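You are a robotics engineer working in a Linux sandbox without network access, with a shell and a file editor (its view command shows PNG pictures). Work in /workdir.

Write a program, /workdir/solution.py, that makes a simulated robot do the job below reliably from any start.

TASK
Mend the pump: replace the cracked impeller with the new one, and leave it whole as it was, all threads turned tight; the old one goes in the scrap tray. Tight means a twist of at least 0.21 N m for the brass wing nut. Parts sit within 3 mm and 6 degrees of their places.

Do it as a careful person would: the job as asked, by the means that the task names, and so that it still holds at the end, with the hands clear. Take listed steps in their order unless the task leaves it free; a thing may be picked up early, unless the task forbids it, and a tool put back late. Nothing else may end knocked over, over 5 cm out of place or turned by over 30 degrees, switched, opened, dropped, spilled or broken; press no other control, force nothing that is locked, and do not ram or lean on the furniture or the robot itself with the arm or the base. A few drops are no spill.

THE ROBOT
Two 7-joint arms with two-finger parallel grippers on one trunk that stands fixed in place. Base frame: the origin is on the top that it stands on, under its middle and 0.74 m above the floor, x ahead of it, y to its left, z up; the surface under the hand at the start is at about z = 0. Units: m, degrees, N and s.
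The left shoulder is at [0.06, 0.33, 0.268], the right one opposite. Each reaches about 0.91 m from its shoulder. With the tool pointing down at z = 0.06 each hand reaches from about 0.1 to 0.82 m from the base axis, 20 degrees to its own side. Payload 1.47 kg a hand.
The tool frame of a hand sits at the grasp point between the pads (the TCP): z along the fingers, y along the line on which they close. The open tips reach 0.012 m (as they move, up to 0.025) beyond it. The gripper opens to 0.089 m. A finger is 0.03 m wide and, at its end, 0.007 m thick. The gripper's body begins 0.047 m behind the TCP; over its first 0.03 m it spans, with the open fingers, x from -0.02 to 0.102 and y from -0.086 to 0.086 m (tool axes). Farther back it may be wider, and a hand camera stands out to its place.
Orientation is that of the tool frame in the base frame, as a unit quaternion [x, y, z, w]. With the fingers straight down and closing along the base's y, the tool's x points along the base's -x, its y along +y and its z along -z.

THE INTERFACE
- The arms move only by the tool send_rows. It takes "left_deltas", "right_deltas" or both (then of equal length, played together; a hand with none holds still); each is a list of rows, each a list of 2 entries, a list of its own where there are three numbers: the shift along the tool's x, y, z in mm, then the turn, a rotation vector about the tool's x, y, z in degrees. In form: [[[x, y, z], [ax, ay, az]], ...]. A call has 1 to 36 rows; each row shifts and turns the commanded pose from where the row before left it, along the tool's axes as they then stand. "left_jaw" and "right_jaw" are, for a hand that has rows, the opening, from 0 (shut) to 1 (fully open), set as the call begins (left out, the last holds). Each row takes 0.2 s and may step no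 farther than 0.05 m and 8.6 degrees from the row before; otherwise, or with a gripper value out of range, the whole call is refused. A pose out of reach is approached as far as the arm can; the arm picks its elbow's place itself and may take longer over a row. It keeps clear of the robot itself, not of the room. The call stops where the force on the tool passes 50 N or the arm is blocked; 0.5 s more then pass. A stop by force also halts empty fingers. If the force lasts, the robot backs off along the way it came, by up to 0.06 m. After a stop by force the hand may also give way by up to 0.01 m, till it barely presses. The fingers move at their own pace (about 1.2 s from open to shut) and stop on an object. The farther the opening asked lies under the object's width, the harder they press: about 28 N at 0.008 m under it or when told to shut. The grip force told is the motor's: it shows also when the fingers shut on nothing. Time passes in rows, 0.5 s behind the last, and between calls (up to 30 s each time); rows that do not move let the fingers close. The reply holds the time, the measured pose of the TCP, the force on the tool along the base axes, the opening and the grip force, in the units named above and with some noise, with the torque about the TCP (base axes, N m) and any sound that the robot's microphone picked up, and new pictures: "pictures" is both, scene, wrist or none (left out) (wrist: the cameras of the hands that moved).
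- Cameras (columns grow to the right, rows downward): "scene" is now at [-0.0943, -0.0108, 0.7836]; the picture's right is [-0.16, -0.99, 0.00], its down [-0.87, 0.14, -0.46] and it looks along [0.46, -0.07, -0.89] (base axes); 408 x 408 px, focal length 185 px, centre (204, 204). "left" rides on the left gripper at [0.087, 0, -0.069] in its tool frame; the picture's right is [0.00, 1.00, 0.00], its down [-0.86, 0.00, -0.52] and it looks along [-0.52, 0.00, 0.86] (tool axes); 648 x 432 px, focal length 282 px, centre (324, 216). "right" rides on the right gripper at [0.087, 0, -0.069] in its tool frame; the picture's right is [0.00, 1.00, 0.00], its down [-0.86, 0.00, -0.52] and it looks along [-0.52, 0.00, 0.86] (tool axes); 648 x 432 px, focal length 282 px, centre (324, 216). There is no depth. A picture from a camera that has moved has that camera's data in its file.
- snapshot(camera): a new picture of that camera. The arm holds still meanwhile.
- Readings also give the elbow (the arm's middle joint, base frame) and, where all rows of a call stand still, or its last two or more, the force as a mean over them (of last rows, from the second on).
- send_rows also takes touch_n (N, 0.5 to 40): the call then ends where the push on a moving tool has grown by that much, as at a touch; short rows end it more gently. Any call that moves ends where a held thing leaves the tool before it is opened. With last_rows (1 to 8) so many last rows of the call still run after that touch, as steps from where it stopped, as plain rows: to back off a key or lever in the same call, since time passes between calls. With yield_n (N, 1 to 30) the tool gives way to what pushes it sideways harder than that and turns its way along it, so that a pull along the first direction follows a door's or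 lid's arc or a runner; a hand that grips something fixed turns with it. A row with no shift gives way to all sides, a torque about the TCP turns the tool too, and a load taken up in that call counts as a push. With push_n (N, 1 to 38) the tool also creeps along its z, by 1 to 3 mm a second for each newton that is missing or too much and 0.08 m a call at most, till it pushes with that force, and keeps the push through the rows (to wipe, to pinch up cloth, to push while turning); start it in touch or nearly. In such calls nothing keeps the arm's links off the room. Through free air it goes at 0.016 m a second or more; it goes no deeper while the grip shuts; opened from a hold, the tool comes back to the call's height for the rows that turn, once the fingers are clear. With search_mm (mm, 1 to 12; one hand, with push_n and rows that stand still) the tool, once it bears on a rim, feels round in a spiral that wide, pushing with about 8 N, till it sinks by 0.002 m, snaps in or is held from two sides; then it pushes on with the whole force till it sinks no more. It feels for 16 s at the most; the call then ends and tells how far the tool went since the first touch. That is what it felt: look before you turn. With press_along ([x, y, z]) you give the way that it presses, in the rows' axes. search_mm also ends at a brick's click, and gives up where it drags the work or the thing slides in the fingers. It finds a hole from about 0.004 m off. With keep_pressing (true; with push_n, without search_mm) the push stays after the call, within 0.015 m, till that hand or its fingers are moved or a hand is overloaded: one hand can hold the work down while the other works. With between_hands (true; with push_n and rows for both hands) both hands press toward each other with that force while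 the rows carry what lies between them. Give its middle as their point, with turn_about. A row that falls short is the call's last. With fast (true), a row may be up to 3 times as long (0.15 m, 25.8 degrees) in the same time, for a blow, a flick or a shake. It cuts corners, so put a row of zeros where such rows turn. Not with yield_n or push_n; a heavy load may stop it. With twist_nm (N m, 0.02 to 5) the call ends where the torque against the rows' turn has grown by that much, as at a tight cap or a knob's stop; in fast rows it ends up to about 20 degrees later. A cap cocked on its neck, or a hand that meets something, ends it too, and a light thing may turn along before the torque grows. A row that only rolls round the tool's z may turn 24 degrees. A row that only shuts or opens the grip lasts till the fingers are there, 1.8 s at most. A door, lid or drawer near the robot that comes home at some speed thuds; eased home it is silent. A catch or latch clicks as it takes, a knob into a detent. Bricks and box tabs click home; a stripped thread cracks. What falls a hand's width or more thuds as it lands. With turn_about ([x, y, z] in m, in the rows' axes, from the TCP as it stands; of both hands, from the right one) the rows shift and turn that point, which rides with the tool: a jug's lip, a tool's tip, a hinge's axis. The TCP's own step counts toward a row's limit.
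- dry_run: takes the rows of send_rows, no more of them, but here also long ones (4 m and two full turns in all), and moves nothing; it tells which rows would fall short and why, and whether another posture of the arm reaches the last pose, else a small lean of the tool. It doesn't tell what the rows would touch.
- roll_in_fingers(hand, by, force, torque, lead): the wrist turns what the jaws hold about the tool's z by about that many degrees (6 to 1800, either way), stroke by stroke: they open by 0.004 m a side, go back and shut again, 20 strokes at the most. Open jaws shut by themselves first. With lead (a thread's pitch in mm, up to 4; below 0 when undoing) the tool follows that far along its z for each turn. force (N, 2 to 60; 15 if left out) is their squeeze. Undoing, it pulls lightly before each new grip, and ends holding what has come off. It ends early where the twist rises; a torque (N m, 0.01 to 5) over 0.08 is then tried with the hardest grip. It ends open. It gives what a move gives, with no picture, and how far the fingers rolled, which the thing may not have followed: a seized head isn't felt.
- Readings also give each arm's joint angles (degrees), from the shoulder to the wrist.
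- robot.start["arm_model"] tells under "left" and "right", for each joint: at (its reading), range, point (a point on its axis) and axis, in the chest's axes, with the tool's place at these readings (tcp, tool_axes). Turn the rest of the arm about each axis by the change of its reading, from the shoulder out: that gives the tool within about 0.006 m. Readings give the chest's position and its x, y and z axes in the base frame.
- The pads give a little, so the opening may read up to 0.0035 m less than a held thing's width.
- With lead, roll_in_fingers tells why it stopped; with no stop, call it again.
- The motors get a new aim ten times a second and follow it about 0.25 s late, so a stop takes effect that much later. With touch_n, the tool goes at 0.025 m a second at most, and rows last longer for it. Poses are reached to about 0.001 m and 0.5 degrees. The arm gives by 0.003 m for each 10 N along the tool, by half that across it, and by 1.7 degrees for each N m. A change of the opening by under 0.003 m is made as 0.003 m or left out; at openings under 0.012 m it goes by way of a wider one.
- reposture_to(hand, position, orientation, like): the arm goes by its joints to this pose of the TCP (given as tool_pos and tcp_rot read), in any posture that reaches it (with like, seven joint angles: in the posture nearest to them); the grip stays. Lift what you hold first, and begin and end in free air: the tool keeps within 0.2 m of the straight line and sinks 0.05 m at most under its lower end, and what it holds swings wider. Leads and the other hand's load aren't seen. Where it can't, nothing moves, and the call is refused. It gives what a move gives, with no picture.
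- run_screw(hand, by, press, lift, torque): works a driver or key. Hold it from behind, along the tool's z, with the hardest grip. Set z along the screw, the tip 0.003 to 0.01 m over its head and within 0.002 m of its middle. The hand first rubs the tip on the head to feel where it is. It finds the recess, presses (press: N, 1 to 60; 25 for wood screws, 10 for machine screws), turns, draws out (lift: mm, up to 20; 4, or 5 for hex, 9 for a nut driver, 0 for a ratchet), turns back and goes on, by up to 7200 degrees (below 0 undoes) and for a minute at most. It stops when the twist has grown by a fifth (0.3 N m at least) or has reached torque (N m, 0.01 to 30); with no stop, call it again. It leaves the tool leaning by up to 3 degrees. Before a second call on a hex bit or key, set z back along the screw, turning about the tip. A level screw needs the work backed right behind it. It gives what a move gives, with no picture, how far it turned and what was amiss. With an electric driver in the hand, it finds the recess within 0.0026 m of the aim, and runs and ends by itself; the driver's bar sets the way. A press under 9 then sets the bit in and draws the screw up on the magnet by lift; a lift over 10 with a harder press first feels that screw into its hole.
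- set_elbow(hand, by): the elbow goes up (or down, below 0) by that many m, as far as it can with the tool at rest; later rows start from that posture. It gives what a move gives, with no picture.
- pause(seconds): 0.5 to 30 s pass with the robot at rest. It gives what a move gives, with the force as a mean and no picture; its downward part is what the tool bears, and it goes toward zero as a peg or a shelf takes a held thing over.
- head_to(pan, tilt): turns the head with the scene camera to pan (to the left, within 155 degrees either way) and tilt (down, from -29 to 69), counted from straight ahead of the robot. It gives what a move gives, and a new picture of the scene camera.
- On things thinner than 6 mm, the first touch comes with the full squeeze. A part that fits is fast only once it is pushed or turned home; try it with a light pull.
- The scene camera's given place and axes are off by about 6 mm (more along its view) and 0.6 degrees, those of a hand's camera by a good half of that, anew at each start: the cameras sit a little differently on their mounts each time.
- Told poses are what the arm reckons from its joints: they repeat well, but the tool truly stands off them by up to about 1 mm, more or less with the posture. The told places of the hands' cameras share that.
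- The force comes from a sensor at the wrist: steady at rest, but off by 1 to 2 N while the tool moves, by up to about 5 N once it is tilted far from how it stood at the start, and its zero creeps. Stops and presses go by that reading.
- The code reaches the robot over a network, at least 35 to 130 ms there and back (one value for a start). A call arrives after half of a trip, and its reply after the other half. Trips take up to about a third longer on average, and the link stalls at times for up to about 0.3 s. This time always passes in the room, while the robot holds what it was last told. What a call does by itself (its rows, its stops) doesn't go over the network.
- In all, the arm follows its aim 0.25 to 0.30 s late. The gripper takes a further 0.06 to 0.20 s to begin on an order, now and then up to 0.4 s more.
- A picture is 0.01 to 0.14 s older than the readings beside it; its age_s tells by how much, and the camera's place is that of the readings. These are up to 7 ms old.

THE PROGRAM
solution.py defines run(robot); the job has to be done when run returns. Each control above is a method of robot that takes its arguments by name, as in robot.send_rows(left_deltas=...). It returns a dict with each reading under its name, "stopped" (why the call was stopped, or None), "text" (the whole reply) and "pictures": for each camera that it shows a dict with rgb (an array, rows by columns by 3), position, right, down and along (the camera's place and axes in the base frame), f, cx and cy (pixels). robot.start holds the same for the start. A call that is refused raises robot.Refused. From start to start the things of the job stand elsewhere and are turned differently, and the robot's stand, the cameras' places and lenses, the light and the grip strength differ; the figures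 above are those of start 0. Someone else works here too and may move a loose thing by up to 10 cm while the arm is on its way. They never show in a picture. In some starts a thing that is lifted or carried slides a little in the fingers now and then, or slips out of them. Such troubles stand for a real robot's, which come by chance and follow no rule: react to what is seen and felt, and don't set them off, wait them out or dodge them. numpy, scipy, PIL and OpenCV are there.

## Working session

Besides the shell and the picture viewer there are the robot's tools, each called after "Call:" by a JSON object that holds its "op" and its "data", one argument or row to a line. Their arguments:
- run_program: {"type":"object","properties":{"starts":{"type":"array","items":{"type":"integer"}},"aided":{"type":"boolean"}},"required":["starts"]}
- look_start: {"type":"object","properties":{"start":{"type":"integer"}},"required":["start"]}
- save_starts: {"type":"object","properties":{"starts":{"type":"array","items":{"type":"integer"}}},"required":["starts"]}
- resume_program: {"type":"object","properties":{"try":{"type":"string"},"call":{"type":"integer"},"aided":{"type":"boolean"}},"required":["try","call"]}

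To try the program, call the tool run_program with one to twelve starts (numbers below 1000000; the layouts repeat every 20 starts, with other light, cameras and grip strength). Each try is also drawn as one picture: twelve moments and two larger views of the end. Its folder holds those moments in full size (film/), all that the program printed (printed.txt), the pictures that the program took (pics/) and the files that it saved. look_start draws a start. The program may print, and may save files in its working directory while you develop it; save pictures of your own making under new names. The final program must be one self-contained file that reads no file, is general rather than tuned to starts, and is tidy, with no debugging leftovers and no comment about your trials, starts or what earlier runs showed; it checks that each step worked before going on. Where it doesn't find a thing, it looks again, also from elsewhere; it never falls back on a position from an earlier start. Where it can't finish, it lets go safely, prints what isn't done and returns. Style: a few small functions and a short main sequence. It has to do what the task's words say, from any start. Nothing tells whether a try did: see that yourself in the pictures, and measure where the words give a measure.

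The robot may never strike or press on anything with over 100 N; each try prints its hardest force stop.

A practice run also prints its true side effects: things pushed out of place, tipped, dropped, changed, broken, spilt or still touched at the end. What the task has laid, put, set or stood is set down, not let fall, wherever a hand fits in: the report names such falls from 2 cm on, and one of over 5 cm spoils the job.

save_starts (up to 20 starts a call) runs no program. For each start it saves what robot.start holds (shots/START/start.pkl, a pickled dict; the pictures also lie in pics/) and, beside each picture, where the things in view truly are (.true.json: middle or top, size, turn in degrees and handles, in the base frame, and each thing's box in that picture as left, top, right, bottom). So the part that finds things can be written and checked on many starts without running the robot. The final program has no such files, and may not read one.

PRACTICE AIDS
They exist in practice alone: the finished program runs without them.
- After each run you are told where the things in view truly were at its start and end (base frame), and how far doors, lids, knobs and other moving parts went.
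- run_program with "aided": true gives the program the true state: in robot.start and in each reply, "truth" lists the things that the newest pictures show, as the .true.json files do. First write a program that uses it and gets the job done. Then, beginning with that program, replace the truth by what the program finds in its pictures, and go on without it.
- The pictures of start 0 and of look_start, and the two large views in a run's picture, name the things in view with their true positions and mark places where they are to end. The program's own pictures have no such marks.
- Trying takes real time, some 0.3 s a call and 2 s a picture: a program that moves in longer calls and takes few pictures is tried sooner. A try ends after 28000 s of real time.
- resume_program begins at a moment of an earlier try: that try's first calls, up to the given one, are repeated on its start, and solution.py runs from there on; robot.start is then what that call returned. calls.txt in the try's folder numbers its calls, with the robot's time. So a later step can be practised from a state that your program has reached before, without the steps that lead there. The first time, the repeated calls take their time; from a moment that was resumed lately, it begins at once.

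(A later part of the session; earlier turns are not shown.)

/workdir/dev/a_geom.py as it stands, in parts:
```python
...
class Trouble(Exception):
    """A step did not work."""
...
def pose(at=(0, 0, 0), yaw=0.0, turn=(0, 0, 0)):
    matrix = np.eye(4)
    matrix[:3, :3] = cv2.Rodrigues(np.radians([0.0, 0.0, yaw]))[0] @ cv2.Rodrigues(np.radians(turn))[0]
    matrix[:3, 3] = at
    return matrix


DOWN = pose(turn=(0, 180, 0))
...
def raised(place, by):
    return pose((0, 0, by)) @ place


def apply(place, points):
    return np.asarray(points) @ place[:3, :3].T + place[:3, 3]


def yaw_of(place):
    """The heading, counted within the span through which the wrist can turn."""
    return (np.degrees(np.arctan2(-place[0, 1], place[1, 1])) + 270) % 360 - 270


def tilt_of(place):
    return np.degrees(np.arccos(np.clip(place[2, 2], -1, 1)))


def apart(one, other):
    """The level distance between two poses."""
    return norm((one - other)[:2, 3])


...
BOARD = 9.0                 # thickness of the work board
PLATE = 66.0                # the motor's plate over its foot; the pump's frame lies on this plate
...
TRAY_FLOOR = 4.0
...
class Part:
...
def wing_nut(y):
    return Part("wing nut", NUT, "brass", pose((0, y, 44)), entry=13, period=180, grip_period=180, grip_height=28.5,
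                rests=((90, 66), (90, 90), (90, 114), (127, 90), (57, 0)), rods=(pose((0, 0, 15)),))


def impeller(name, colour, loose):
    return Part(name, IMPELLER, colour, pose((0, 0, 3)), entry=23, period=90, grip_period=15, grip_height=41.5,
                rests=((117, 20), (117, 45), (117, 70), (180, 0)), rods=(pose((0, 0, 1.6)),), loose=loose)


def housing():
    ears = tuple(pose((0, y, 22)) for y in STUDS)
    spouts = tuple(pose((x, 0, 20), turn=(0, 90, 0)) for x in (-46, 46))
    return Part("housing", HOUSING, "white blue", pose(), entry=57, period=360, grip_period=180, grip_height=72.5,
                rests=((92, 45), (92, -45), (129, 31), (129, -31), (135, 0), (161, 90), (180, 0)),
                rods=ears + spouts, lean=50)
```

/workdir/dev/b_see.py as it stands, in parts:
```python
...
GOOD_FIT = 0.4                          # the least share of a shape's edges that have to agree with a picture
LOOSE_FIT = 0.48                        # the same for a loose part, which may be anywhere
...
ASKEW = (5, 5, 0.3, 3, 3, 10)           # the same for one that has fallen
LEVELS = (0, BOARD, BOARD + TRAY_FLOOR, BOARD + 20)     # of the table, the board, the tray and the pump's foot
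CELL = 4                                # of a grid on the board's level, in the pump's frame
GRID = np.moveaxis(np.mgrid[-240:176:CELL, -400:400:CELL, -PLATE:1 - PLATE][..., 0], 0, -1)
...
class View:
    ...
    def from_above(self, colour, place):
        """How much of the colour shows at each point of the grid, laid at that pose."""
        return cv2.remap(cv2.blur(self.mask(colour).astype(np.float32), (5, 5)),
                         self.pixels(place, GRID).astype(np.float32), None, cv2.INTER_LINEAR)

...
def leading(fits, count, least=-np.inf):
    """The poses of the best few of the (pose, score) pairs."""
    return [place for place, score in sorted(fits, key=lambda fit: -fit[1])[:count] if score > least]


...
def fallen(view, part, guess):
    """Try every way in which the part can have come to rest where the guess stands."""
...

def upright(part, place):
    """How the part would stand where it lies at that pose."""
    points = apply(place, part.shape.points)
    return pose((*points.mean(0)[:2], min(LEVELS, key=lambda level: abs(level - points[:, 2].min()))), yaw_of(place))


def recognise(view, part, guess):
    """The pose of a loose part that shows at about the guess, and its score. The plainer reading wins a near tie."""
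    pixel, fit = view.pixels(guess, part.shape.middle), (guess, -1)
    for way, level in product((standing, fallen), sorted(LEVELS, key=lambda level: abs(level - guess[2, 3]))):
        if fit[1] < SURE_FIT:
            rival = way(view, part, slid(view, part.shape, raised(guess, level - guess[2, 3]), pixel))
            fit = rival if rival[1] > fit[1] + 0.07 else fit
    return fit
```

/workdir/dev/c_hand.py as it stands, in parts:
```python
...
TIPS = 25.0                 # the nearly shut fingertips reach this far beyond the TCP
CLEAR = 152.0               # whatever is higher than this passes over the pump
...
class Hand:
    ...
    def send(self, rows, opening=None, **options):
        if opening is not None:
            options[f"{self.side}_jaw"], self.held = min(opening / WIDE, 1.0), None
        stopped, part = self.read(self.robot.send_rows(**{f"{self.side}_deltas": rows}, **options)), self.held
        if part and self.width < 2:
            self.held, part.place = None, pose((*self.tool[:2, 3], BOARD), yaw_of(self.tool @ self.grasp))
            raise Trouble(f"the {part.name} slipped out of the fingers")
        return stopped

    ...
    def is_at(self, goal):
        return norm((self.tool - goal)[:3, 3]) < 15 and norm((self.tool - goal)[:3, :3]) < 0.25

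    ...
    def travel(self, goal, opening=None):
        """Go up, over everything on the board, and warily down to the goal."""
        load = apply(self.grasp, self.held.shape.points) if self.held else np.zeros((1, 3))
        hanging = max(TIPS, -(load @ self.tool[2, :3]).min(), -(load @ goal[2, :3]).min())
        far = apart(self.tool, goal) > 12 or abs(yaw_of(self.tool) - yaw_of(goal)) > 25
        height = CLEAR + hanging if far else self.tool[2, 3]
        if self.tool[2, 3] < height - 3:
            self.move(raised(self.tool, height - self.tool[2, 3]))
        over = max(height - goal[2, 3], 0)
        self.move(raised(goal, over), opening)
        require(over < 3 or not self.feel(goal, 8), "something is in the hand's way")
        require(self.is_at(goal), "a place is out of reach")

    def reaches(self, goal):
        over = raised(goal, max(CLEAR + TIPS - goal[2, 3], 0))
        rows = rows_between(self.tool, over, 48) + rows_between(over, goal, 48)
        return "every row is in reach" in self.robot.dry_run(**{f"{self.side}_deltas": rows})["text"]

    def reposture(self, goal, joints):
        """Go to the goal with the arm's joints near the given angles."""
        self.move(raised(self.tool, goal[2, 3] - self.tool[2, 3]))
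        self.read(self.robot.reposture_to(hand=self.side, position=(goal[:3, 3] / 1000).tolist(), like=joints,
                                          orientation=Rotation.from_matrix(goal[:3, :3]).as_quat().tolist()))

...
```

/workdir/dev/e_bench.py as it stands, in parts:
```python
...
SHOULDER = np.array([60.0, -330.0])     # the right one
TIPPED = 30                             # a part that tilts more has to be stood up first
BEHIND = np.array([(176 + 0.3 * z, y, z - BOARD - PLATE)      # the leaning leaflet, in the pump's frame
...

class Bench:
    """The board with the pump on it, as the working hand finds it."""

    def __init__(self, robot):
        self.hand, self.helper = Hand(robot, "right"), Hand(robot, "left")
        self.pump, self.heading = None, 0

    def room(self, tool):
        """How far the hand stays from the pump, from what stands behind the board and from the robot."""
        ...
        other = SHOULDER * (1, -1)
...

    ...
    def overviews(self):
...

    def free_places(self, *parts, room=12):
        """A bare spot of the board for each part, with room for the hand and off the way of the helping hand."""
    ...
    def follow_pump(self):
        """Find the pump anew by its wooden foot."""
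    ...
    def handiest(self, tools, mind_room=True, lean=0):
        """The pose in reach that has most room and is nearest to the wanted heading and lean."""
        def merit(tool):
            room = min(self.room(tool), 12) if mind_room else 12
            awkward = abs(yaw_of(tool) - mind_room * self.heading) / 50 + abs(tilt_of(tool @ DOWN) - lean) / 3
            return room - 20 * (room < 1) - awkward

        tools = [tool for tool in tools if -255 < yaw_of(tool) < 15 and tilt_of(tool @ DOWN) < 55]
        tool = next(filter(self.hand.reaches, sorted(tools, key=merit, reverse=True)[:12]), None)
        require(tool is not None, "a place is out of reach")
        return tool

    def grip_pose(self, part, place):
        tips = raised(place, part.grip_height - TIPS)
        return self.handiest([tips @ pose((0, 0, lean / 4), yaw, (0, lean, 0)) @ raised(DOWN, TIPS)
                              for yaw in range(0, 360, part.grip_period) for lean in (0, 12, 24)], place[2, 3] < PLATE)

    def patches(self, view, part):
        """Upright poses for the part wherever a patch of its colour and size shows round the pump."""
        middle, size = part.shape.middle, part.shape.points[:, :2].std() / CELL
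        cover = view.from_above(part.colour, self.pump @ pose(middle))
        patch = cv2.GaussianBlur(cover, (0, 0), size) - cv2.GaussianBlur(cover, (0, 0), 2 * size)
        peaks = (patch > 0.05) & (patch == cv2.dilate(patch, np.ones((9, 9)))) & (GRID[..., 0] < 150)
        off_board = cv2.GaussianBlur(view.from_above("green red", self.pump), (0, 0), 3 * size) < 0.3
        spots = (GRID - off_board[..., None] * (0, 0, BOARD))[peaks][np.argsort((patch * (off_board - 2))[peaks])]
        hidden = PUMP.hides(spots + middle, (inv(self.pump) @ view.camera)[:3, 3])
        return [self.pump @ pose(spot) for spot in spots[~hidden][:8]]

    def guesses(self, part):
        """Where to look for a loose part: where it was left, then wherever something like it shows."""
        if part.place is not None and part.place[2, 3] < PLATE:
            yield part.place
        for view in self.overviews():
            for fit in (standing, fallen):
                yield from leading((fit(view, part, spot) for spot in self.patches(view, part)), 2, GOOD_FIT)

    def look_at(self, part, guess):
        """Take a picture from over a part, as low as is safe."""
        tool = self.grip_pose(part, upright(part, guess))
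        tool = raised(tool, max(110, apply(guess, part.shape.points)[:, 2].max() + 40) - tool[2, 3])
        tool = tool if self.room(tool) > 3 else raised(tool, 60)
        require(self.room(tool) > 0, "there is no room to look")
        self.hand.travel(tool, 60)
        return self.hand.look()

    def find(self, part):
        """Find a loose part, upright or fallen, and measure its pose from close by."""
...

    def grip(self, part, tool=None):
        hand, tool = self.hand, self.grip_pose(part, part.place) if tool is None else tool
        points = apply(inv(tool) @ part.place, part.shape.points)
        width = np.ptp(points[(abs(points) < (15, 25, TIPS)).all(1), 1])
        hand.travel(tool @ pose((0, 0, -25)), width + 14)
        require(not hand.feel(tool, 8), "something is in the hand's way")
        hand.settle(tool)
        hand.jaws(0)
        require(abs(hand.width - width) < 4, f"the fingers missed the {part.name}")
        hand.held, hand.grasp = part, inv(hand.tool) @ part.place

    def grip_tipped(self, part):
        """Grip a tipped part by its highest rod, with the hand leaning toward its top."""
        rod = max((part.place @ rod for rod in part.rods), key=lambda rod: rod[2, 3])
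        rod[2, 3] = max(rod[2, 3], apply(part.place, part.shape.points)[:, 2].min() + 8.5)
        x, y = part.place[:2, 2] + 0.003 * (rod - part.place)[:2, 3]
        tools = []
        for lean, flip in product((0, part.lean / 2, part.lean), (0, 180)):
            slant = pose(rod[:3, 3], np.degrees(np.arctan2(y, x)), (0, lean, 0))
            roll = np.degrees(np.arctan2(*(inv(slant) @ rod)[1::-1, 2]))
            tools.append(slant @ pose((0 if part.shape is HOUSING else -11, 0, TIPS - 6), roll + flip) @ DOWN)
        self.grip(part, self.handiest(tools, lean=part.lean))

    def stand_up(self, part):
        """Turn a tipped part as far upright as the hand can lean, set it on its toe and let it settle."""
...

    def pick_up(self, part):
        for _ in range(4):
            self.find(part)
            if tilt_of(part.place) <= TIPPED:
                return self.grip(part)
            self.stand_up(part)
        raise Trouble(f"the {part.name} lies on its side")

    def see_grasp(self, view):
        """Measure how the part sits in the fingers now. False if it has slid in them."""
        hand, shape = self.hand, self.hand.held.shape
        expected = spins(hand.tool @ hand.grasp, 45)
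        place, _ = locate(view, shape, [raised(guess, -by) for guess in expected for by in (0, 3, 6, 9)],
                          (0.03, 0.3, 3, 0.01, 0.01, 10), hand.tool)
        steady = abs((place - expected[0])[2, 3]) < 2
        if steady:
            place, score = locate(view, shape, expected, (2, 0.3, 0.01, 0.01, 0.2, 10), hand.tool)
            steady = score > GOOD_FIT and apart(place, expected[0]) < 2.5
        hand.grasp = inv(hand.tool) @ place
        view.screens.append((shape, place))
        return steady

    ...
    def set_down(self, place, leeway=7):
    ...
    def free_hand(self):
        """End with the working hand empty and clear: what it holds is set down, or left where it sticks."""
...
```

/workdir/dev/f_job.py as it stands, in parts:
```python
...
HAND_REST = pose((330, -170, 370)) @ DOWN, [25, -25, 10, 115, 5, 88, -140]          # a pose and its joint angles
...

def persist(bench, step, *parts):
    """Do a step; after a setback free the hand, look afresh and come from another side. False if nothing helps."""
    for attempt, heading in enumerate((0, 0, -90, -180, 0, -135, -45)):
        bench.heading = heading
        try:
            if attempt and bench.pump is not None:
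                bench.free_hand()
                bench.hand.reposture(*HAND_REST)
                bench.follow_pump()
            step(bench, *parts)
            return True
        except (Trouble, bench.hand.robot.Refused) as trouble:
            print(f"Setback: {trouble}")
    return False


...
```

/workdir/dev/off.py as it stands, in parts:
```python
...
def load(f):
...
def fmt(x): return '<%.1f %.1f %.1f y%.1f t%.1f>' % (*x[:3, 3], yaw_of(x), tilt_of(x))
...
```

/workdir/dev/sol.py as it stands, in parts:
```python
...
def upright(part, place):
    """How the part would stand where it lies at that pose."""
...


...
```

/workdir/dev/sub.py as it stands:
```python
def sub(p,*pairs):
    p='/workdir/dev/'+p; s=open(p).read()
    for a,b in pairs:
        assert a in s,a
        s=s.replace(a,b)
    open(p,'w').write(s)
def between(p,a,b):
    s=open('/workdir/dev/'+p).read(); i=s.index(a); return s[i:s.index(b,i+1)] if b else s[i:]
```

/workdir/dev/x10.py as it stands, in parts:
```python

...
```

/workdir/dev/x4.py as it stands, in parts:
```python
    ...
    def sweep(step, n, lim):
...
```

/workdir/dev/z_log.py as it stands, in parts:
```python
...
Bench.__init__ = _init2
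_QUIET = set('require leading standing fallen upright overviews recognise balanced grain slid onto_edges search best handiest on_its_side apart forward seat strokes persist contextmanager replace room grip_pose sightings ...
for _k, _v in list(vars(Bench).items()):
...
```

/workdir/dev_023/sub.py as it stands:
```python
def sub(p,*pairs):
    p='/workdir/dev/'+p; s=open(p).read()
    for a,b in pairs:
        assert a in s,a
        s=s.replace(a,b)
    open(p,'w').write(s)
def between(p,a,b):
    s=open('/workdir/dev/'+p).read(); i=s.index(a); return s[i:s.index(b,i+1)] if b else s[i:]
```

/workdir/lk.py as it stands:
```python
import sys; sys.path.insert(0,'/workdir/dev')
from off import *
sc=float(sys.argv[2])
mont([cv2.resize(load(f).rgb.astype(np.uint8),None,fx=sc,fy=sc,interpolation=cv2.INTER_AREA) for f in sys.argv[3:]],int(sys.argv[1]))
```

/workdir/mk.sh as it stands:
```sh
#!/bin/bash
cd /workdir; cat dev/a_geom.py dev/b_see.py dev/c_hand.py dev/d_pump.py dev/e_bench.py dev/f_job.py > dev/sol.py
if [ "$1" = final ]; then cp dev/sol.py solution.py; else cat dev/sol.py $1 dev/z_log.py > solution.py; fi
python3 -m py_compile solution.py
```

View /workdir/a.png

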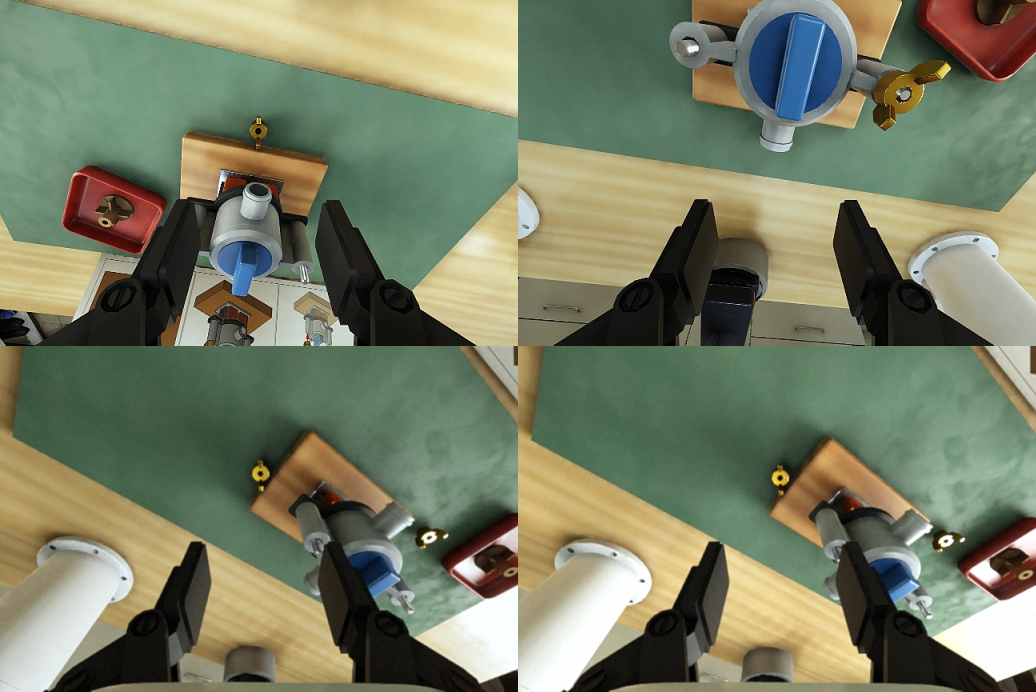

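```bash
cd /workdir && python3 - <<'E'
import sys; sys.path.insert(0,'dev')
from sub import *
sub('c_hand.py',
('if part and self.width < 2:','if part and (self.width < 2 or "left the tool" in str(stopped)):'),
('abs(yaw_of(self.tool) - yaw_of(goal)) > 25','turn_between(self.tool, goal) > 25'),
('norm((self.tool - goal)[:3, :3]) < 0.25','turn_between(self.tool, goal) < 10'),
('''        over = raised(goal, max(CLEAR + TIPS - goal[2, 3], 0))
''','''        if not -255 < yaw_of(goal) < 15 or tilt_of(goal @ DOWN) > 55:
            return False
        over = raised(goal, max(CLEAR + TIPS - goal[2, 3], 0))
'''))
sub('a_geom.py',
('''def apart(''','''def turn_between(one, other):
    return np.degrees(Rotation.from_matrix(one[:3, :3].T @ other[:3, :3]).magnitude())


def apart('''))
sub('e_bench.py',
('''        tools = [tool for tool in tools if -255 < yaw_of(tool) < 15 and tilt_of(tool @ DOWN) < 55]
        tool = next(filter(self.hand.reaches, sorted(tools, key=merit, reverse=True)[:12]), None)
''','''        tool = next(filter(self.hand.reaches, sorted(tools, key=merit, reverse=True)[:60]), None)
'''),
(between('e_bench.py','    def grip_pose(','    def patches('),
'''    def cramped(self, part, place):
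        return not any(self.room(tool) > 2 and self.hand.reaches(tool) for tool in grips(part, place))

'''),
('''class Bench:''','''def grips(part, place, rough=False):
    """The tool's poses for gripping a standing part. Rough ones only serve to get it out of a corner."""
    tips = raised(place, part.grip_height - TIPS)
    ways = product((0, 12, 24, -12, -24), range(0, 360, 15 if rough else part.grip_period), (0, -7, 7)[:1 + 2 * rough])
    return [tips @ pose(yaw=yaw) @ pose((aside, 0, abs(lean) / 4), turn=(0, lean, 0)) @ raised(DOWN, TIPS)
            for lean, yaw, aside in ways]


class Bench:'''),
('''        tool = self.grip_pose(part, upright(part, guess))
''','''        spot = upright(part, guess)
        tool = self.handiest(grips(part, spot, rough=self.cramped(part, spot)))
'''),
('''    def grip(self, part, tool=None):
        hand, tool = self.hand, self.grip_pose(part, part.place) if tool is None else tool
''','''    def grip(self, part, tools=None, lean=0):
        hand, tool = self.hand, self.handiest(tools or grips(part, part.place), part.place[2, 3] < PLATE or lean > 0, lean)
'''),
('abs(hand.width - width) < 4','0.45 * width < hand.width < width + 4'),
('self.grip(part, self.handiest(tools, lean=part.lean))','self.grip(part, tools, part.lean)'),
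(between('e_bench.py','    def pick_up(','    def see_grasp('),
'''    def pick_up(self, part):
        """Grip a loose part; if it is tipped or hard to get at, stand it on a bare spot first."""
        for attempt in range(5):
            self.find(part)
            if tilt_of(part.place) > TIPPED:
                self.stand_up(part)
            elif self.cramped(part, part.place) or self.heading and not attempt:
                (spot,) = self.free_places(part)
                self.grip(part, grips(part, part.place, rough=True))
                self.set_down(spot)
            else:
                return self.grip(part)
        raise Trouble(f"the {part.name} can't be gripped as it lies")

'''))
sub('f_job.py',
('''                bench.free_hand()
                bench.hand.reposture(*HAND_REST)
                bench.follow_pump()
''','''                recover(bench)
'''),
('''def persist(''','''def recover(bench):
    bench.free_hand()
    with suppress(Trouble, bench.hand.robot.Refused):
        bench.hand.travel(HAND_REST[0])
        bench.hand.reposture(*HAND_REST)
    bench.follow_pump()


def persist('''),
('(0, 0, -90, -180, 0, -135, -45)','(0, 0, -90, 0, -180, -45, -135, -225, 0)'))
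sub('z_log.py',('standing fallen upright','standing fallen upright grips turn_between'))
E
grep -n "grip_pose" dev/[a-f]_*.py; ./mk.sh dev/x10.py; cat > t38.py <<'E'
import sys; sys.path.insert(0,'/workdir/dev')
from off import *
class H:
    def reaches(s,g): return -255 < yaw_of(g) < 15 and tilt_of(g @ DOWN) < 55
b=Bench.__new__(Bench); b.heading=0; b.hand=H()
for pump,at,yaw in (((296,-18),(229,-21),10),((346,128),(335,216),37)):
    b.pump=pose((*pump,75)); n=wing_nut(47); pl=pose((*at,9),yaw); c=b.cramped(n,pl)
    t0=time.time(); t=b.handiest(grips(n,pl,c)); print(c,fmt(t@DOWN),b.room(t),apply(t,(0,0,-247)),time.time()-t0)
b.pump=pose((320,80,75))
for part,r in ((wing_nut(47),9),(impeller('n','white',True),20)):
  print(part.name)
  for x in range(-110,111,20):
    row=''
    for y in range(-130,131,20):
        if abs(x)<50+r and abs(y)<75+r: row+='   .  '; continue
        pl=pose((320+x,80+y,9),35); c=b.cramped(part,pl); t=b.handiest(grips(part,pl,c))
        row+='%s%2d/%-2d'%('*' if c else ' ',min(b.room(t),99),round(tilt_of(t@DOWN)))
    print(row)
E
python3 t38.py
```

```text
False <223.9 -21.9 40.0 y10.0 t12.0> 2.4183516519146195 [173.31 -30.82 281.56] 0.003922224044799805
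True <336.7 228.1 40.0 y-98.0 t12.0> 3.1603544710495157 [343.84 278.93 281.56] 0.09514474868774414
wing nut
 25/0  14/0   8/0  30/24 27/24 22/24 10/12 18/12 14/12 15/12 12/0  28/0  25/0  12/0 
  9/0  15/12 26/24 15/24 12/24  9/24 10/24 10/24 14/24 10/24  9/24  8/0  19/0  28/0 
 14/12 21/24 10/24*11/12* 9/12* 9/12* 8/12* 9/12  4/24* 7/12*11/12*13/0   6/0  22/0 
 15/0   5/24* 6/12   .     .     .     .     .     .     .     .  * 5/0 *12/0  11/0 
 22/0   6/0 * 2/12   .     .     .     .     .     .     .     .  * 3/0   2/24 11/12
  8/0   5/12* 3/12   .     .     .     .     .     .     .     .  * 1/0   9/24 18/12
 10/0 *16/0 * 3/12   .     .     .     .     .     .     .     .  * 6/12  5/12  8/0 
 11/12  5/24* 2/12   .     .     .     .     .     .     .     .  * 6/12*18/0  19/0 
 11/0 *13/0 * 5/0    .     .     .     .     .     .     .     .  * 5/0   4/0  20/0 
 22/0   6/0 * 8/0 * 4/0 * 8/24* 4/12  6/24* 6/12  6/12* 8/24  2/24  8/0  20/0  31/0 
 18/0  18/0   8/0   3/0   2/12*14/0   5/12  6/12  8/0   9/0  13/0  18/0  18/0  18/0 
 20/12 20/12 20/12 14/12  4/0 *14/0 *12/0   4/0   4/0  16/12 20/12 20/12 20/12 20/12
n
 39/0  43/0  36/0  27/0  25/0  23/0  22/0  20/0  18/0  19/0  26/0  29/0  10/0  12/0 
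 34/0  26/0  25/0  11/0  10/0   9/0   9/0   9/0  15/0  13/0  15/0  19/0  19/0  15/0 
 22/0  13/0   9/12  3/0   2/0   2/0  10/24  9/24  3/0   9/24  3/0  10/0  20/0  14/0 
 20/0  17/12   .     .     .     .     .     .     .     .     .     .   13/0  16/0 
 12/0  11/12   .     .     .     .     .     .     .     .     .     .   16/0  13/0 
 13/0  13/12   .     .     .     .     .     .     .     .     .     .   14/0  12/0 
 12/0  10/0    .     .     .     .     .     .     .     .     .     .   12/0  13/0 
 13/0  12/12   .     .     .     .     .     .     .     .     .     .   15/0  12/0 
 17/0  12/0    .     .     .     .     .     .     .     .     .     .   18/0  20/0 
 24/0  14/0   6/0  10/24  9/24  9/24  5/12  2/0   5/0   9/24 10/24  9/0  16/0  23/0 
 32/0  21/0  21/0  12/0  12/0  10/0  14/24 12/12 10/0  14/0  11/0  18/0  27/0  34/0 
 48/0  41/0  28/0  16/0  16/0  15/0  12/0  14/12 18/0  14/0  17/0  12/0  31/0  50/0 
```

```bash
cd /workdir && python3 - <<'E'
import sys; sys.path.insert(0,'dev')
from sub import *
sub('e_bench.py',
('return room - 20 * (room < 1) - awkward','return room - 20 * (room < 1) - awkward + 8 * min(tool[2, 0], 0)'),
('"""The pose in reach that has most room and is nearest to the wanted heading and lean."""','"""The pose in reach that has room, is near the wanted heading and lean, and keeps the camera high."""'))
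E
./mk.sh dev/x10.py
```

```text
(no output)
```

Call:
{"op": "run_program", "data": {
  "starts": [5,7,11,6,8,10,17,19],
  "aided": true
}}

```text
start 5: the program ran to its end; ended at 1154 s after 591 calls; force stops 0; side effects: none; picture: runs/039_start5/film.png
truly, at the start (base frame, m): new impeller middle [0.197, -0.1, 0.023], turned -144.0 degrees; pump housing middle [0.295, 0.13, 0.106], turned -90.0 degrees; brass wing nut middle [0.295, 0.177, 0.129], turned -90.0 degrees; brass wing nut middle [0.295, 0.083, 0.129], turned -90.0 degrees; scrap tray top [0.327, -0.076, 0.013], turned 14.0 degrees; scrap tray middle [0.327, -0.076, 0.02], turned 14.0 degrees; drain pump leaflet middle [0.565, 0.13, 0.133], turned -90.0 degrees; pump motor middle [0.295, 0.13, 0.071], turned -90.0 degrees; green work board middle [0.315, 0.13, 0.005], turned -90.0 degrees
truly, at the end (base frame, m): pump housing middle [0.297, 0.117, 0.117], turned -103.0 degrees; brass wing nut middle [0.205, 0.04, 0.02], turned -3.0 degrees; brass wing nut middle [0.38, 0.022, 0.02], turned -15.0 degrees; cracked impeller middle [0.327, -0.075, 0.027], turned -89.0 degrees; scrap tray top [0.328, -0.076, 0.013], turned 14.0 degrees; pump motor middle [0.296, 0.13, 0.071], turned -90.0 degrees; green work board middle [0.316, 0.13, 0.005], turned -90.0 degrees; scrap tray middle [0.328, -0.076, 0.02], turned 14.0 degrees; drain pump leaflet middle [0.565, 0.13, 0.133], turned -90.0 degrees; yellow t-shirt middle [0.274, 0.664, 0.032], its own corners (two of the hem, then the upper outer ends) [[0.185, 0.656, 0.002], [0.259, 0.669, 0.001], [0.318, 0.566, 0.001], [0.215, 0.74, 0.001]], the middle of its top edge [0.361, 0.641, 0.002], 22% lying open
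DROP wing nut [319. 270.  10.] Setback: nothing bears the wing nut
DROP wing nut [215.  40. 175.] Setback: the wing nut slipped out of the fingers
DROP housing [253. -11. 123.] Setback: the housing slipped out of the fingers
DROP housing [288. 103. 152.] Setback: the housing slipped out of the fingers
Setback: the housing is not to be seen
Setback: the housing is not to be seen
Setback: the housing is not to be seen
Setback: the housing is not to be seen
Setback: the housing is not to be seen
Setback: the housing is not to be seen
Setback: the housing is not to be seen
Not done: put the housing back; tighten the right wing nut; tighten the left wing nut; take the hand clear

start 7: the program ran to its end; ended at 1131 s after 774 calls; force stops 0; side effects: none; picture: runs/039_start7/film.png
truly, at the start (base frame, m): new impeller middle [0.252, -0.267, 0.023], turned -102.0 degrees; pump housing middle [0.295, -0.02, 0.106], turned -90.0 degrees; brass wing nut middle [0.295, 0.027, 0.129], turned -90.0 degrees; brass wing nut middle [0.295, -0.067, 0.129], turned -90.0 degrees; scrap tray top [0.367, -0.173, 0.013], turned 160.0 degrees; drain pump leaflet middle [0.573, -0.004, 0.133], turned -91.0 degrees; pump motor middle [0.295, -0.02, 0.071], turned -90.0 degrees; green work board middle [0.315, -0.02, 0.005], turned -90.0 degrees; scrap tray middle [0.367, -0.173, 0.02], turned 160.0 degrees
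truly, at the end (base frame, m): new impeller middle [0.295, -0.02, 0.092], turned -179.0 degrees; pump housing middle [0.091, 0.207, 0.031], turned 156.0 degrees; brass wing nut middle [0.245, -0.147, 0.02], turned -15.0 degrees; brass wing nut middle [0.207, -0.108, 0.02], turned -14.0 degrees; cracked impeller middle [0.363, -0.174, 0.027], turned -90.0 degrees; scrap tray top [0.367, -0.173, 0.013], turned 160.0 degrees; pump motor middle [0.296, -0.02, 0.071], turned -90.0 degrees; green work board middle [0.315, -0.02, 0.005], turned -90.0 degrees; scrap tray middle [0.367, -0.173, 0.02], turned 160.0 degrees; yellow t-shirt middle [0.274, 0.514, 0.032], its own corners (two of the hem, then the upper outer ends) [[0.185, 0.506, 0.002], [0.259, 0.519, 0.001], [0.318, 0.416, 0.001], [0.215, 0.59, 0.001]], the middle of its top edge [0.361, 0.491, 0.002], 22% lying open; drain pump leaflet middle [0.573, -0.004, 0.133], turned -91.0 degrees
DROP wing nut [ 246. -146.   35.] Setback: the wing nut slipped out of the fingers
DROP new impeller [296. -19. 147.] Setback: the new impeller slipped out of the fingers
DROP housing [262.  94. 152.] Setback: the housing slipped out of the fingers
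DROP housing [209. 132. 221.] Setback: the housing slipped out of the fingers
Setback: the housing is not to be seen
Setback: the housing is not to be seen
Setback: the housing is not to be seen
Setback: the housing is not to be seen
Setback: the housing is not to be seen
Setback: the housing is not to be seen
Setback: the housing is not to be seen
Not done: put the housing back; tighten the right wing nut; tighten the left wing nut; take the hand clear

start 11: the program ran to its end; ended at 502 s after 308 calls; force stops 0; side effects: none; picture: runs/039_start11/film.png
truly, at the start (base frame, m): new impeller middle [0.253, -0.155, 0.023], turned -1.0 degrees; pump housing middle [0.345, 0.13, 0.106], turned -90.0 degrees; brass wing nut middle [0.345, 0.177, 0.129], turned -90.0 degrees; brass wing nut middle [0.345, 0.083, 0.129], turned -90.0 degrees; scrap tray top [0.42, -0.095, 0.013], turned -90.0 degrees; pump motor middle [0.345, 0.13, 0.071], turned -90.0 degrees; green work board middle [0.365, 0.13, 0.005], turned -90.0 degrees; scrap tray middle [0.42, -0.095, 0.02], turned -90.0 degrees; drain pump leaflet middle [0.621, 0.125, 0.133], turned -88.0 degrees
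truly, at the end (base frame, m): new impeller middle [0.253, -0.155, 0.023], turned -1.0 degrees; pump housing middle [0.297, -0.031, 0.04], turned -89.0 degrees; brass wing nut middle [0.301, 0.254, 0.02], turned -16.0 degrees; brass wing nut middle [0.389, 0.007, 0.02], turned -14.0 degrees; cracked impeller middle [0.345, 0.13, 0.092], turned -90.0 degrees; scrap tray top [0.42, -0.095, 0.013], turned -90.0 degrees; pump motor middle [0.345, 0.13, 0.071], turned -90.0 degrees; green work board middle [0.365, 0.13, 0.005], turned -90.0 degrees; scrap tray middle [0.42, -0.095, 0.02], turned -90.0 degrees; yellow t-shirt middle [0.324, 0.664, 0.032], its own corners (two of the hem, then the upper outer ends) [[0.235, 0.656, 0.002], [0.309, 0.669, 0.001], [0.368, 0.566, 0.001], [0.265, 0.74, 0.001]], the middle of its top edge [0.411, 0.641, 0.002], 22% lying open; drain pump leaflet middle [0.621, 0.125, 0.133], turned -88.0 degrees
DROP housing [297. -31.  18.] Setback: nothing bears the housing
DROP housing [297. -31.  60.] Setback: the housing slipped out of the fingers
Setback: there is no room for the housing
Setback: there is no room for the housing
Setback: there is no room for the housing
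Setback: there is no room for the housing
Setback: there is no room for the housing
Setback: there is no room for the housing
Setback: there is no room for the housing
Not done: lift off the housing; put the cracked impeller in the tray; fit the new impeller; put the housing back; tighten the right wing nut; tighten the left wing nut; take the hand clear

start 6: the program ran to its end; ended at 1156 s after 740 calls; force stops 0; side effects: none; picture: runs/039_start6/film.png
truly, at the start (base frame, m): new impeller middle [0.184, -0.137, 0.023], turned -109.0 degrees; pump housing middle [0.295, 0.08, 0.106], turned -90.0 degrees; brass wing nut middle [0.295, 0.127, 0.129], turned -90.0 degrees; brass wing nut middle [0.295, 0.033, 0.129], turned -90.0 degrees; scrap tray top [0.361, -0.1, 0.013], turned 161.0 degrees; scrap tray middle [0.361, -0.1, 0.02], turned 161.0 degrees; pump motor middle [0.295, 0.08, 0.071], turned -90.0 degrees; drain pump leaflet middle [0.565, 0.08, 0.133], turned -90.0 degrees; green work board middle [0.315, 0.08, 0.005], turned -90.0 degrees
truly, at the end (base frame, m): pump housing middle [0.298, 0.08, 0.106], turned -90.0 degrees; brass wing nut middle [0.297, 0.127, 0.129], turned -24.0 degrees; brass wing nut middle [0.297, 0.033, 0.129], turned -25.0 degrees; cracked impeller middle [0.36, -0.099, 0.027], turned -89.0 degrees; scrap tray top [0.362, -0.1, 0.013], turned 161.0 degrees; pump motor middle [0.297, 0.08, 0.071], turned -90.0 degrees; green work board middle [0.316, 0.08, 0.005], turned -90.0 degrees; scrap tray middle [0.362, -0.1, 0.02], turned 161.0 degrees; yellow t-shirt middle [0.274, 0.614, 0.032], its own corners (two of the hem, then the upper outer ends) [[0.185, 0.606, 0.002], [0.259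, 0.619, 0.001], [0.318, 0.516, 0.001], [0.215, 0.69, 0.001]], the middle of its top edge [0.361, 0.591, 0.002], 22% lying open; drain pump leaflet middle [0.565, 0.08, 0.133], turned -90.0 degrees
DROP housing [248. -50. 152.] Setback: the housing slipped out of the fingers
DROP cracked impeller [ 359. -100.   49.] Setback: the cracked impeller slipped out of the fingers
Setback: the fingers missed the new impeller
DROP new impeller [296.  79. 111.] Setback: the new impeller slipped out of the fingers
DROP wing nut [296. 224. 123.] Setback: the wing nut slipped out of the fingers
The pump is mended and the cracked impeller is in the scrap tray.

start 8: the program ran to its end; ended at 1122 s after 593 calls; force stops 0; side effects: none; picture: runs/039_start8/film.png
truly, at the start (base frame, m): new impeller middle [0.179, -0.023, 0.023], turned -26.0 degrees; pump housing middle [0.295, 0.18, 0.106], turned -90.0 degrees; scrap tray top [0.34, -0.043, 0.013], turned -106.0 degrees; drain pump leaflet middle [0.571, 0.161, 0.133], turned -91.0 degrees; scrap tray middle [0.34, -0.043, 0.02], turned -106.0 degrees; pump motor middle [0.295, 0.18, 0.071], turned -90.0 degrees; green work board middle [0.315, 0.18, 0.005], turned -90.0 degrees
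truly, at the end (base frame, m): new impeller middle [0.295, 0.18, 0.092], turned -88.0 degrees; pump housing middle [0.278, 0.132, 0.116], turned -43.0 degrees; brass wing nut middle [0.339, 0.057, 0.02], turned -14.0 degrees; cracked impeller middle [0.338, -0.042, 0.027], turned -90.0 degrees; scrap tray top [0.34, -0.043, 0.013], turned -106.0 degrees; pump motor middle [0.295, 0.18, 0.071], turned -90.0 degrees; green work board middle [0.315, 0.18, 0.005], turned -90.0 degrees; scrap tray middle [0.34, -0.043, 0.02], turned -106.0 degrees; drain pump leaflet middle [0.571, 0.161, 0.133], turned -91.0 degrees; yellow t-shirt middle [0.274, 0.714, 0.032], its own corners (two of the hem, then the upper outer ends) [[0.185, 0.706, 0.002], [0.259, 0.719, 0.001], [0.318, 0.616, 0.001], [0.215, 0.79, 0.001]], the middle of its top edge [0.361, 0.691, 0.002], 22% lying open
DROP wing nut [338.  56.  15.] Setback: nothing bears the wing nut
DROP wing nut [338.  57.  27.] Setback: the wing nut slipped out of the fingers
DROP wing nut [335. 187. 153.] Setback: the wing nut slipped out of the fingers
DROP housing [275. 131. 151.] Setback: the housing slipped out of the fingers
Setback: the housing is not to be seen
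Setback: the housing is not to be seen
Setback: the housing is not to be seen
Setback: the housing is not to be seen
Setback: the housing is not to be seen
Setback: the housing is not to be seen
Setback: the housing is not to be seen
Setback: the housing is not to be seen
Not done: put the housing back; tighten the right wing nut; tighten the left wing nut; take the hand clear

start 10: the program ran to its end; ended at 1117 s after 670 calls; force stops 0; side effects: pump impeller old was dropped, not set down; picture: runs/039_start10/film.png
truly, at the start (base frame, m): new impeller middle [0.281, -0.054, 0.023], turned -61.0 degrees; pump housing middle [0.345, 0.13, 0.106], turned -90.0 degrees; brass wing nut middle [0.345, 0.177, 0.129], turned -90.0 degrees; brass wing nut middle [0.345, 0.083, 0.129], turned -90.0 degrees; scrap tray top [0.42, -0.095, 0.013], turned -90.0 degrees; scrap tray middle [0.42, -0.095, 0.02], turned -90.0 degrees; pump motor middle [0.345, 0.13, 0.071], turned -90.0 degrees; green work board middle [0.365, 0.13, 0.005], turned -90.0 degrees; drain pump leaflet middle [0.615, 0.13, 0.133], turned -90.0 degrees
truly, at the end (base frame, m): new impeller middle [0.346, 0.129, 0.092], turned -90.0 degrees; pump housing middle [0.346, 0.129, 0.106], turned -90.0 degrees; brass wing nut middle [0.346, 0.176, 0.129], turned -27.0 degrees; brass wing nut middle [0.345, 0.082, 0.129], turned -27.0 degrees; cracked impeller middle [0.408, -0.119, 0.029], turned 89.0 degrees; scrap tray top [0.42, -0.095, 0.013], turned -90.0 degrees; pump motor middle [0.346, 0.129, 0.071], turned -91.0 degrees; green work board middle [0.365, 0.13, 0.005], turned -90.0 degrees; scrap tray middle [0.42, -0.095, 0.02], turned -90.0 degrees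; drain pump leaflet middle [0.615, 0.13, 0.133], turned -90.0 degrees; yellow t-shirt middle [0.324, 0.664, 0.032], its own corners (two of the hem, then the upper outer ends) [[0.235, 0.656, 0.002], [0.309, 0.669, 0.001], [0.368, 0.566, 0.001], [0.265, 0.74, 0.001]], the middle of its top edge [0.411, 0.641, 0.002], 22% lying open
DROP wing nut [316. 228. 152.] Setback: the wing nut slipped out of the fingers
DROP housing [441.  25. 105.] Setback: the housing slipped out of the fingers
DROP cracked impeller [385. -60. 172.] Setback: the cracked impeller slipped out of the fingers
The pump is mended and the cracked impeller is in the scrap tray.

start 17: the program ran to its end; ended at 1267 s after 743 calls; force stops 0; side effects: none; picture: runs/039_start17/film.png
truly, at the start (base frame, m): new impeller middle [0.216, -0.262, 0.023], turned -108.0 degrees; pump housing middle [0.295, -0.02, 0.106], turned -90.0 degrees; brass wing nut middle [0.295, 0.027, 0.129], turned -90.0 degrees; brass wing nut middle [0.295, -0.067, 0.129], turned -90.0 degrees; scrap tray top [0.332, -0.204, 0.013], turned -86.0 degrees; drain pump leaflet middle [0.571, -0.017, 0.133], turned -89.0 degrees; scrap tray middle [0.332, -0.204, 0.02], turned -86.0 degrees; pump motor middle [0.295, -0.02, 0.071], turned -90.0 degrees; green work board middle [0.315, -0.02, 0.005], turned -90.0 degrees
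truly, at the end (base frame, m): pump housing middle [0.295, -0.021, 0.106], turned 89.0 degrees; brass wing nut middle [0.295, 0.026, 0.129], turned -29.0 degrees; brass wing nut middle [0.295, -0.068, 0.129], turned -28.0 degrees; cracked impeller middle [0.331, -0.202, 0.027], turned -89.0 degrees; scrap tray top [0.332, -0.204, 0.013], turned -86.0 degrees; pump motor middle [0.295, -0.021, 0.071], turned -90.0 degrees; green work board middle [0.315, -0.02, 0.005], turned -90.0 degrees; scrap tray middle [0.332, -0.204, 0.02], turned -86.0 degrees; yellow t-shirt middle [0.274, 0.514, 0.032], its own corners (two of the hem, then the upper outer ends) [[0.185, 0.506, 0.002], [0.259, 0.519, 0.001], [0.318, 0.416, 0.001], [0.215, 0.59, 0.001]], the middle of its top edge [0.361, 0.491, 0.002], 22% lying open; drain pump leaflet middle [0.571, -0.017, 0.133], turned -89.0 degrees
DROP wing nut [ 207. -112.  152.] Setback: the wing nut slipped out of the fingers
DROP housing [243. 148.  16.] Setback: nothing bears the housing
DROP housing [238. -18. 185.] Setback: the housing slipped out of the fingers
DROP new impeller [295. -20. 124.] Setback: the new impeller slipped out of the fingers
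The pump is mended and the cracked impeller is in the scrap tray.

start 19: the program ran to its end; ended at 991 s after 537 calls; force stops 0; side effects: pump impeller old was dropped, not set down; picture: runs/039_start19/film.png
truly, at the start (base frame, m): new impeller middle [0.173, -0.213, 0.023], turned -21.0 degrees; pump housing middle [0.295, -0.02, 0.106], turned -90.0 degrees; brass wing nut middle [0.295, 0.027, 0.129], turned -90.0 degrees; brass wing nut middle [0.295, -0.067, 0.129], turned -90.0 degrees; scrap tray top [0.275, -0.261, 0.013], turned 2.0 degrees; drain pump leaflet middle [0.565, -0.02, 0.133], turned -90.0 degrees; pump motor middle [0.295, -0.02, 0.071], turned -90.0 degrees; green work board middle [0.315, -0.02, 0.005], turned -90.0 degrees; scrap tray middle [0.275, -0.261, 0.02], turned 2.0 degrees
truly, at the end (base frame, m): new impeller middle [0.174, -0.213, 0.023], turned -21.0 degrees; pump housing middle [0.383, -0.168, 0.04], turned -90.0 degrees; brass wing nut middle [0.207, 0.076, 0.02], turned -15.0 degrees; brass wing nut middle [0.207, -0.108, 0.02], turned -15.0 degrees; cracked impeller middle [0.26, -0.069, 0.045], turned -87.0 degrees; scrap tray top [0.276, -0.261, 0.013], turned 2.0 degrees; pump motor middle [0.296, -0.021, 0.071], turned -90.0 degrees; green work board middle [0.316, -0.02, 0.005], turned -90.0 degrees; yellow t-shirt middle [0.274, 0.514, 0.032], its own corners (two of the hem, then the upper outer ends) [[0.185, 0.506, 0.002], [0.259, 0.519, 0.001], [0.318, 0.416, 0.001], [0.215, 0.59, 0.001]], the middle of its top edge [0.361, 0.491, 0.002], 22% lying open; scrap tray middle [0.276, -0.261, 0.02], turned 2.0 degrees; drain pump leaflet middle [0.565, -0.02, 0.133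], turned -90.0 degrees
DROP cracked impeller [260. -68. 201.] Setback: the cracked impeller slipped out of the fingers
Setback: the cracked impeller is not to be seen
Setback: the cracked impeller is not to be seen
Setback: the cracked impeller is not to be seen
Setback: the cracked impeller is not to be seen
Setback: the cracked impeller is not to be seen
Setback: the cracked impeller is not to be seen
Setback: the cracked impeller is not to be seen
Setback: the cracked impeller is not to be seen
Not done: put the cracked impeller in the tray; fit the new impeller; put the housing back; tighten the right wing nut; tighten the left wing nut; take the hand clear
```

```bash
cd /workdir && for s in 5 8 19; do awk '/> find /{n=0} /> overview/{o=$0} /LOOK/{if(o)a[++n]=$2; o=""} END{for(i=1;i<=n;i++) printf "%s ", a[i]; print ""}' runs/039_start$s/log.txt; grep -o "\(pump housing\|cracked impeller\) \[[^;]*" runs/039_start$s/log.txt | tail -2; done
```

```text
v0583 v0585 v0587 v0589 
cracked impeller [327, -75, 27] y-89 t0
cracked impeller [327, -75, 27] y-89 t0
v0585 v0587 v0589 v0591 
cracked impeller [338, -42, 27] y-90 t0
cracked impeller [338, -42, 27] y-90 t0
v0529 v0531 v0533 v0535 
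pump housing [383, -168, 40] y-90 t0
cracked impeller [260, -69, 45] y-87 t0
```

```bash
cd /workdir && for s in 5 8; do grep -o "pump housing \[[^;]*" runs/039_start$s/log.txt | tail -1; done; python3 lk.py 2 0.7 runs/039_start5/v058{3,9}.pkl runs/039_start8/v05{85,91}.pkl runs/039_start19/v05{29,33}.pkl && echo ok
```

```text
pump housing [297, 117, 117] y-103 t14
pump housing [278, 132, 116] y-43 t45
ok
```

View /workdir/a.png

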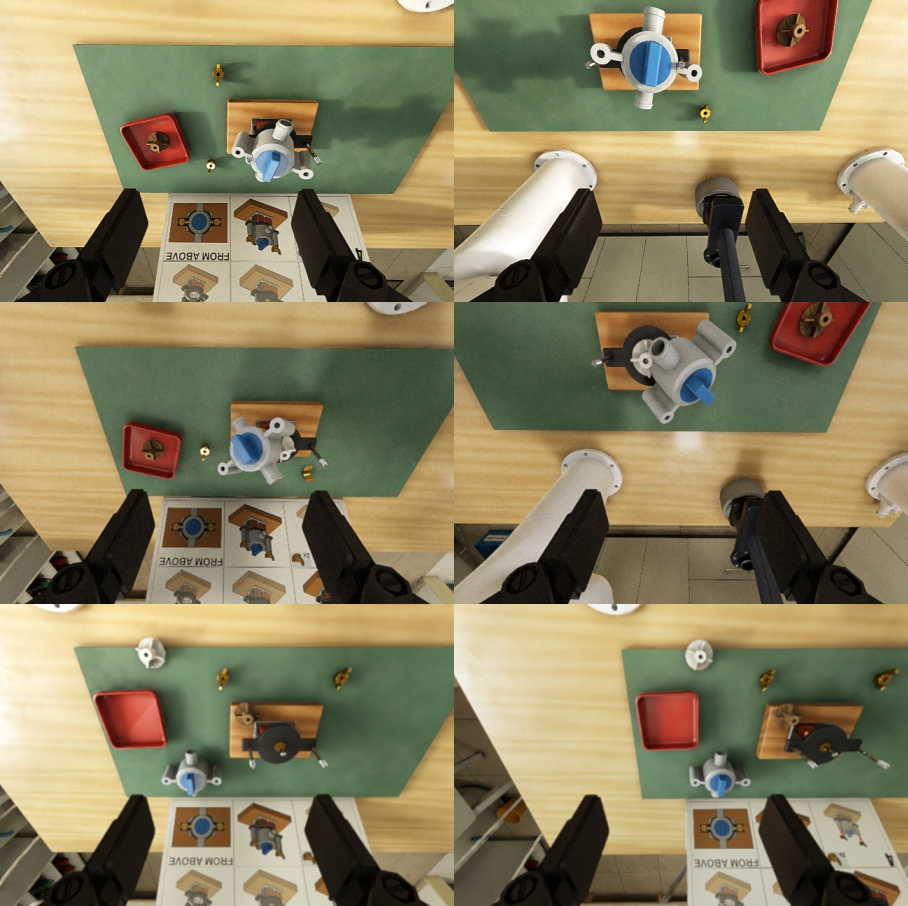

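```bash
cd /workdir && python3 - <<'E'
import sys; sys.path.insert(0,'dev')
from sub import *
sub('a_geom.py',
('''                rests=((92, 45), (92, -45), (129, 31), (129, -31), (135, 0), (161, 90), (180, 0)),
''','''                rests=((92, 45), (92, -45), (129, 31), (129, -31), (135, 0), (161, 90), (180, 0), *perched),
'''),
('''    return Part("housing"''','''    perched = product((20, 42), range(0, 180, 30))
    return Part("housing"'''))
sub('b_see.py',
('''LEVELS = (0, BOARD, BOARD + TRAY_FLOOR, BOARD + 20)     # of the table, the board, the tray and the pump's foot
''','''TIERS = (BOARD + 20, BOARD + PLATE, BOARD + PLATE + 44)     # the tops of the pump's foot, plate and housing
LEVELS = (0, BOARD, BOARD + TRAY_FLOOR, *TIERS)             # where a part can come to rest
'''),
('''sorted(LEVELS, key=lambda level: abs(level - guess[2, 3]))):''','''levels_near(guess[2, 3])):'''),
('''min(LEVELS, key=lambda level: abs(level - points[:, 2].min()))), yaw_of(place))''','''levels_near(points[:, 2].min())[0]), yaw_of(place))'''),
('''def upright(''','''def levels_near(height):
    return sorted(LEVELS, key=lambda level: abs(level - height))


def upright('''))
sub('e_bench.py',
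('TIPPED = 30','TIPPED = 50'),
('''    def guesses(self''','''    def sweep(self, view, part):
        """Fits of the part wherever its colour shows at all, on the table and on the pump."""
        for level in (0, *TIERS):
            frame = raised(self.pump, level - BOARD)
            cover = cv2.dilate(view.from_above(part.colour, frame @ pose(part.shape.middle)), np.ones((9, 9)))
            region = (abs(GRID[..., :2]) < (55, 80)).all(2) if level else GRID[..., 0] < 150
            for spot in GRID[6::9, 1::9][(region & (cover > 0.5))[6::9, 1::9]]:
                yield fallen(view, part, frame @ pose(spot))

    def guesses(self'''),
('''2, GOOD_FIT)
''','''2, GOOD_FIT)
        for view in self.overviews():
            yield from leading(self.sweep(view, part), 2, LOOSE_FIT)
'''))
E
./mk.sh; cat > t39.py <<'E'
import sys; sys.path.insert(0,'/workdir/dev')
from off import *
import multiprocessing as mp
def work(a):
    f,part=a; v=load('runs/039_start%s.pkl'%f); b=Bench.__new__(Bench); b.pump=v.d['pump']; t=time.process_time()
    R=sorted(b.sweep(v,part),key=lambda r:-r[1])
    return f,len(R),round(time.process_time()-t),['%s %.2f'%(fmt(p),s) for p,s in R[:4]]
J=[(f,housing()) for f in ('5/v0583','5/v0589','8/v0585','8/v0591')]+[(f,impeller('o','brown',True)) for f in ('19/v0529','19/v0533','19/v0535')]+[(f,wing_nut(47)) for f in ('8/v0585','8/v0591')]
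with mp.Pool(2) as p:
    for r in p.imap(work,J): print(*r)
E
OMP_NUM_THREADS=1 python3 t39.py
```

```text
5/v0583 84 266 ['<295.2 123.8 86.2 y-13.1 t13.7> 0.74', '<295.3 123.9 86.0 y-13.1 t13.6> 0.73', '<293.0 123.1 90.2 y-13.0 t14.0> 0.71', '<447.4 125.6 27.1 y2.2 t45.9> 0.50']
5/v0589 75 247 ['<295.0 123.4 87.0 y-12.8 t13.7> 0.73', '<332.2 58.6 74.2 y84.1 t95.6> 0.42', '<288.8 123.4 59.8 y-256.0 t160.6> 0.39', '<282.3 114.5 42.7 y79.3 t88.9> 0.38']
8/v0585 69 225 ['<287.6 149.7 97.6 y48.2 t44.2> 0.63', '<287.0 150.3 100.6 y-131.5 t46.0> 0.58', '<450.7 157.6 27.2 y0.9 t46.3> 0.42', '<488.2 8.8 54.3 y-187.2 t131.6> 0.39']
8/v0591 68 229 ['<291.8 150.0 99.4 y-133.0 t45.0> 0.62', '<293.4 149.6 100.9 y-132.2 t45.6> 0.59', '<292.5 148.6 102.4 y-132.4 t48.8> 0.43', '<321.0 70.4 43.4 y51.6 t91.3> 0.36']
19/v0529 112 36 ['<260.9 -68.3 29.0 y4.7 t0.9> 0.60', '<260.9 -68.3 29.0 y3.8 t0.9> 0.60', '<262.0 -67.9 28.0 y-47.1 t177.7> 0.54', '<261.9 -68.0 28.0 y-237.9 t177.8> 0.53']
19/v0533 111 36 ['<260.9 -67.0 29.0 y1.4 t1.3> 0.52', '<261.0 -66.9 29.0 y1.2 t1.7> 0.51', '<299.1 -17.9 22.5 y-173.7 t114.8> 0.49', '<262.1 -65.3 28.0 y54.9 t174.1> 0.47']
19/v0535 132 43 ['<259.6 -69.2 29.0 y3.0 t1.0> 0.68', '<259.6 -69.2 29.0 y3.1 t0.9> 0.68', '<259.0 -69.3 28.0 y46.2 t178.2> 0.66', '<259.1 -69.3 28.0 y-144.3 t178.1> 0.66']
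8/v0585 8 2 ['<343.0 56.1 0.1 y-13.5 t2.3> 0.80', '<395.5 258.4 8.2 y-71.6 t88.0> 0.25', '<397.2 259.8 8.4 y-57.1 t89.7> 0.24', '<292.7 221.4 132.8 y-88.0 t127.1> 0.12']
8/v0591 3 1 ['<338.5 54.3 0.1 y-23.7 t5.9> 0.71', '<338.4 54.3 0.1 y-23.8 t6.5> 0.70', '<375.6 61.5 8.5 y0.0 t90.0> 0.00']
```

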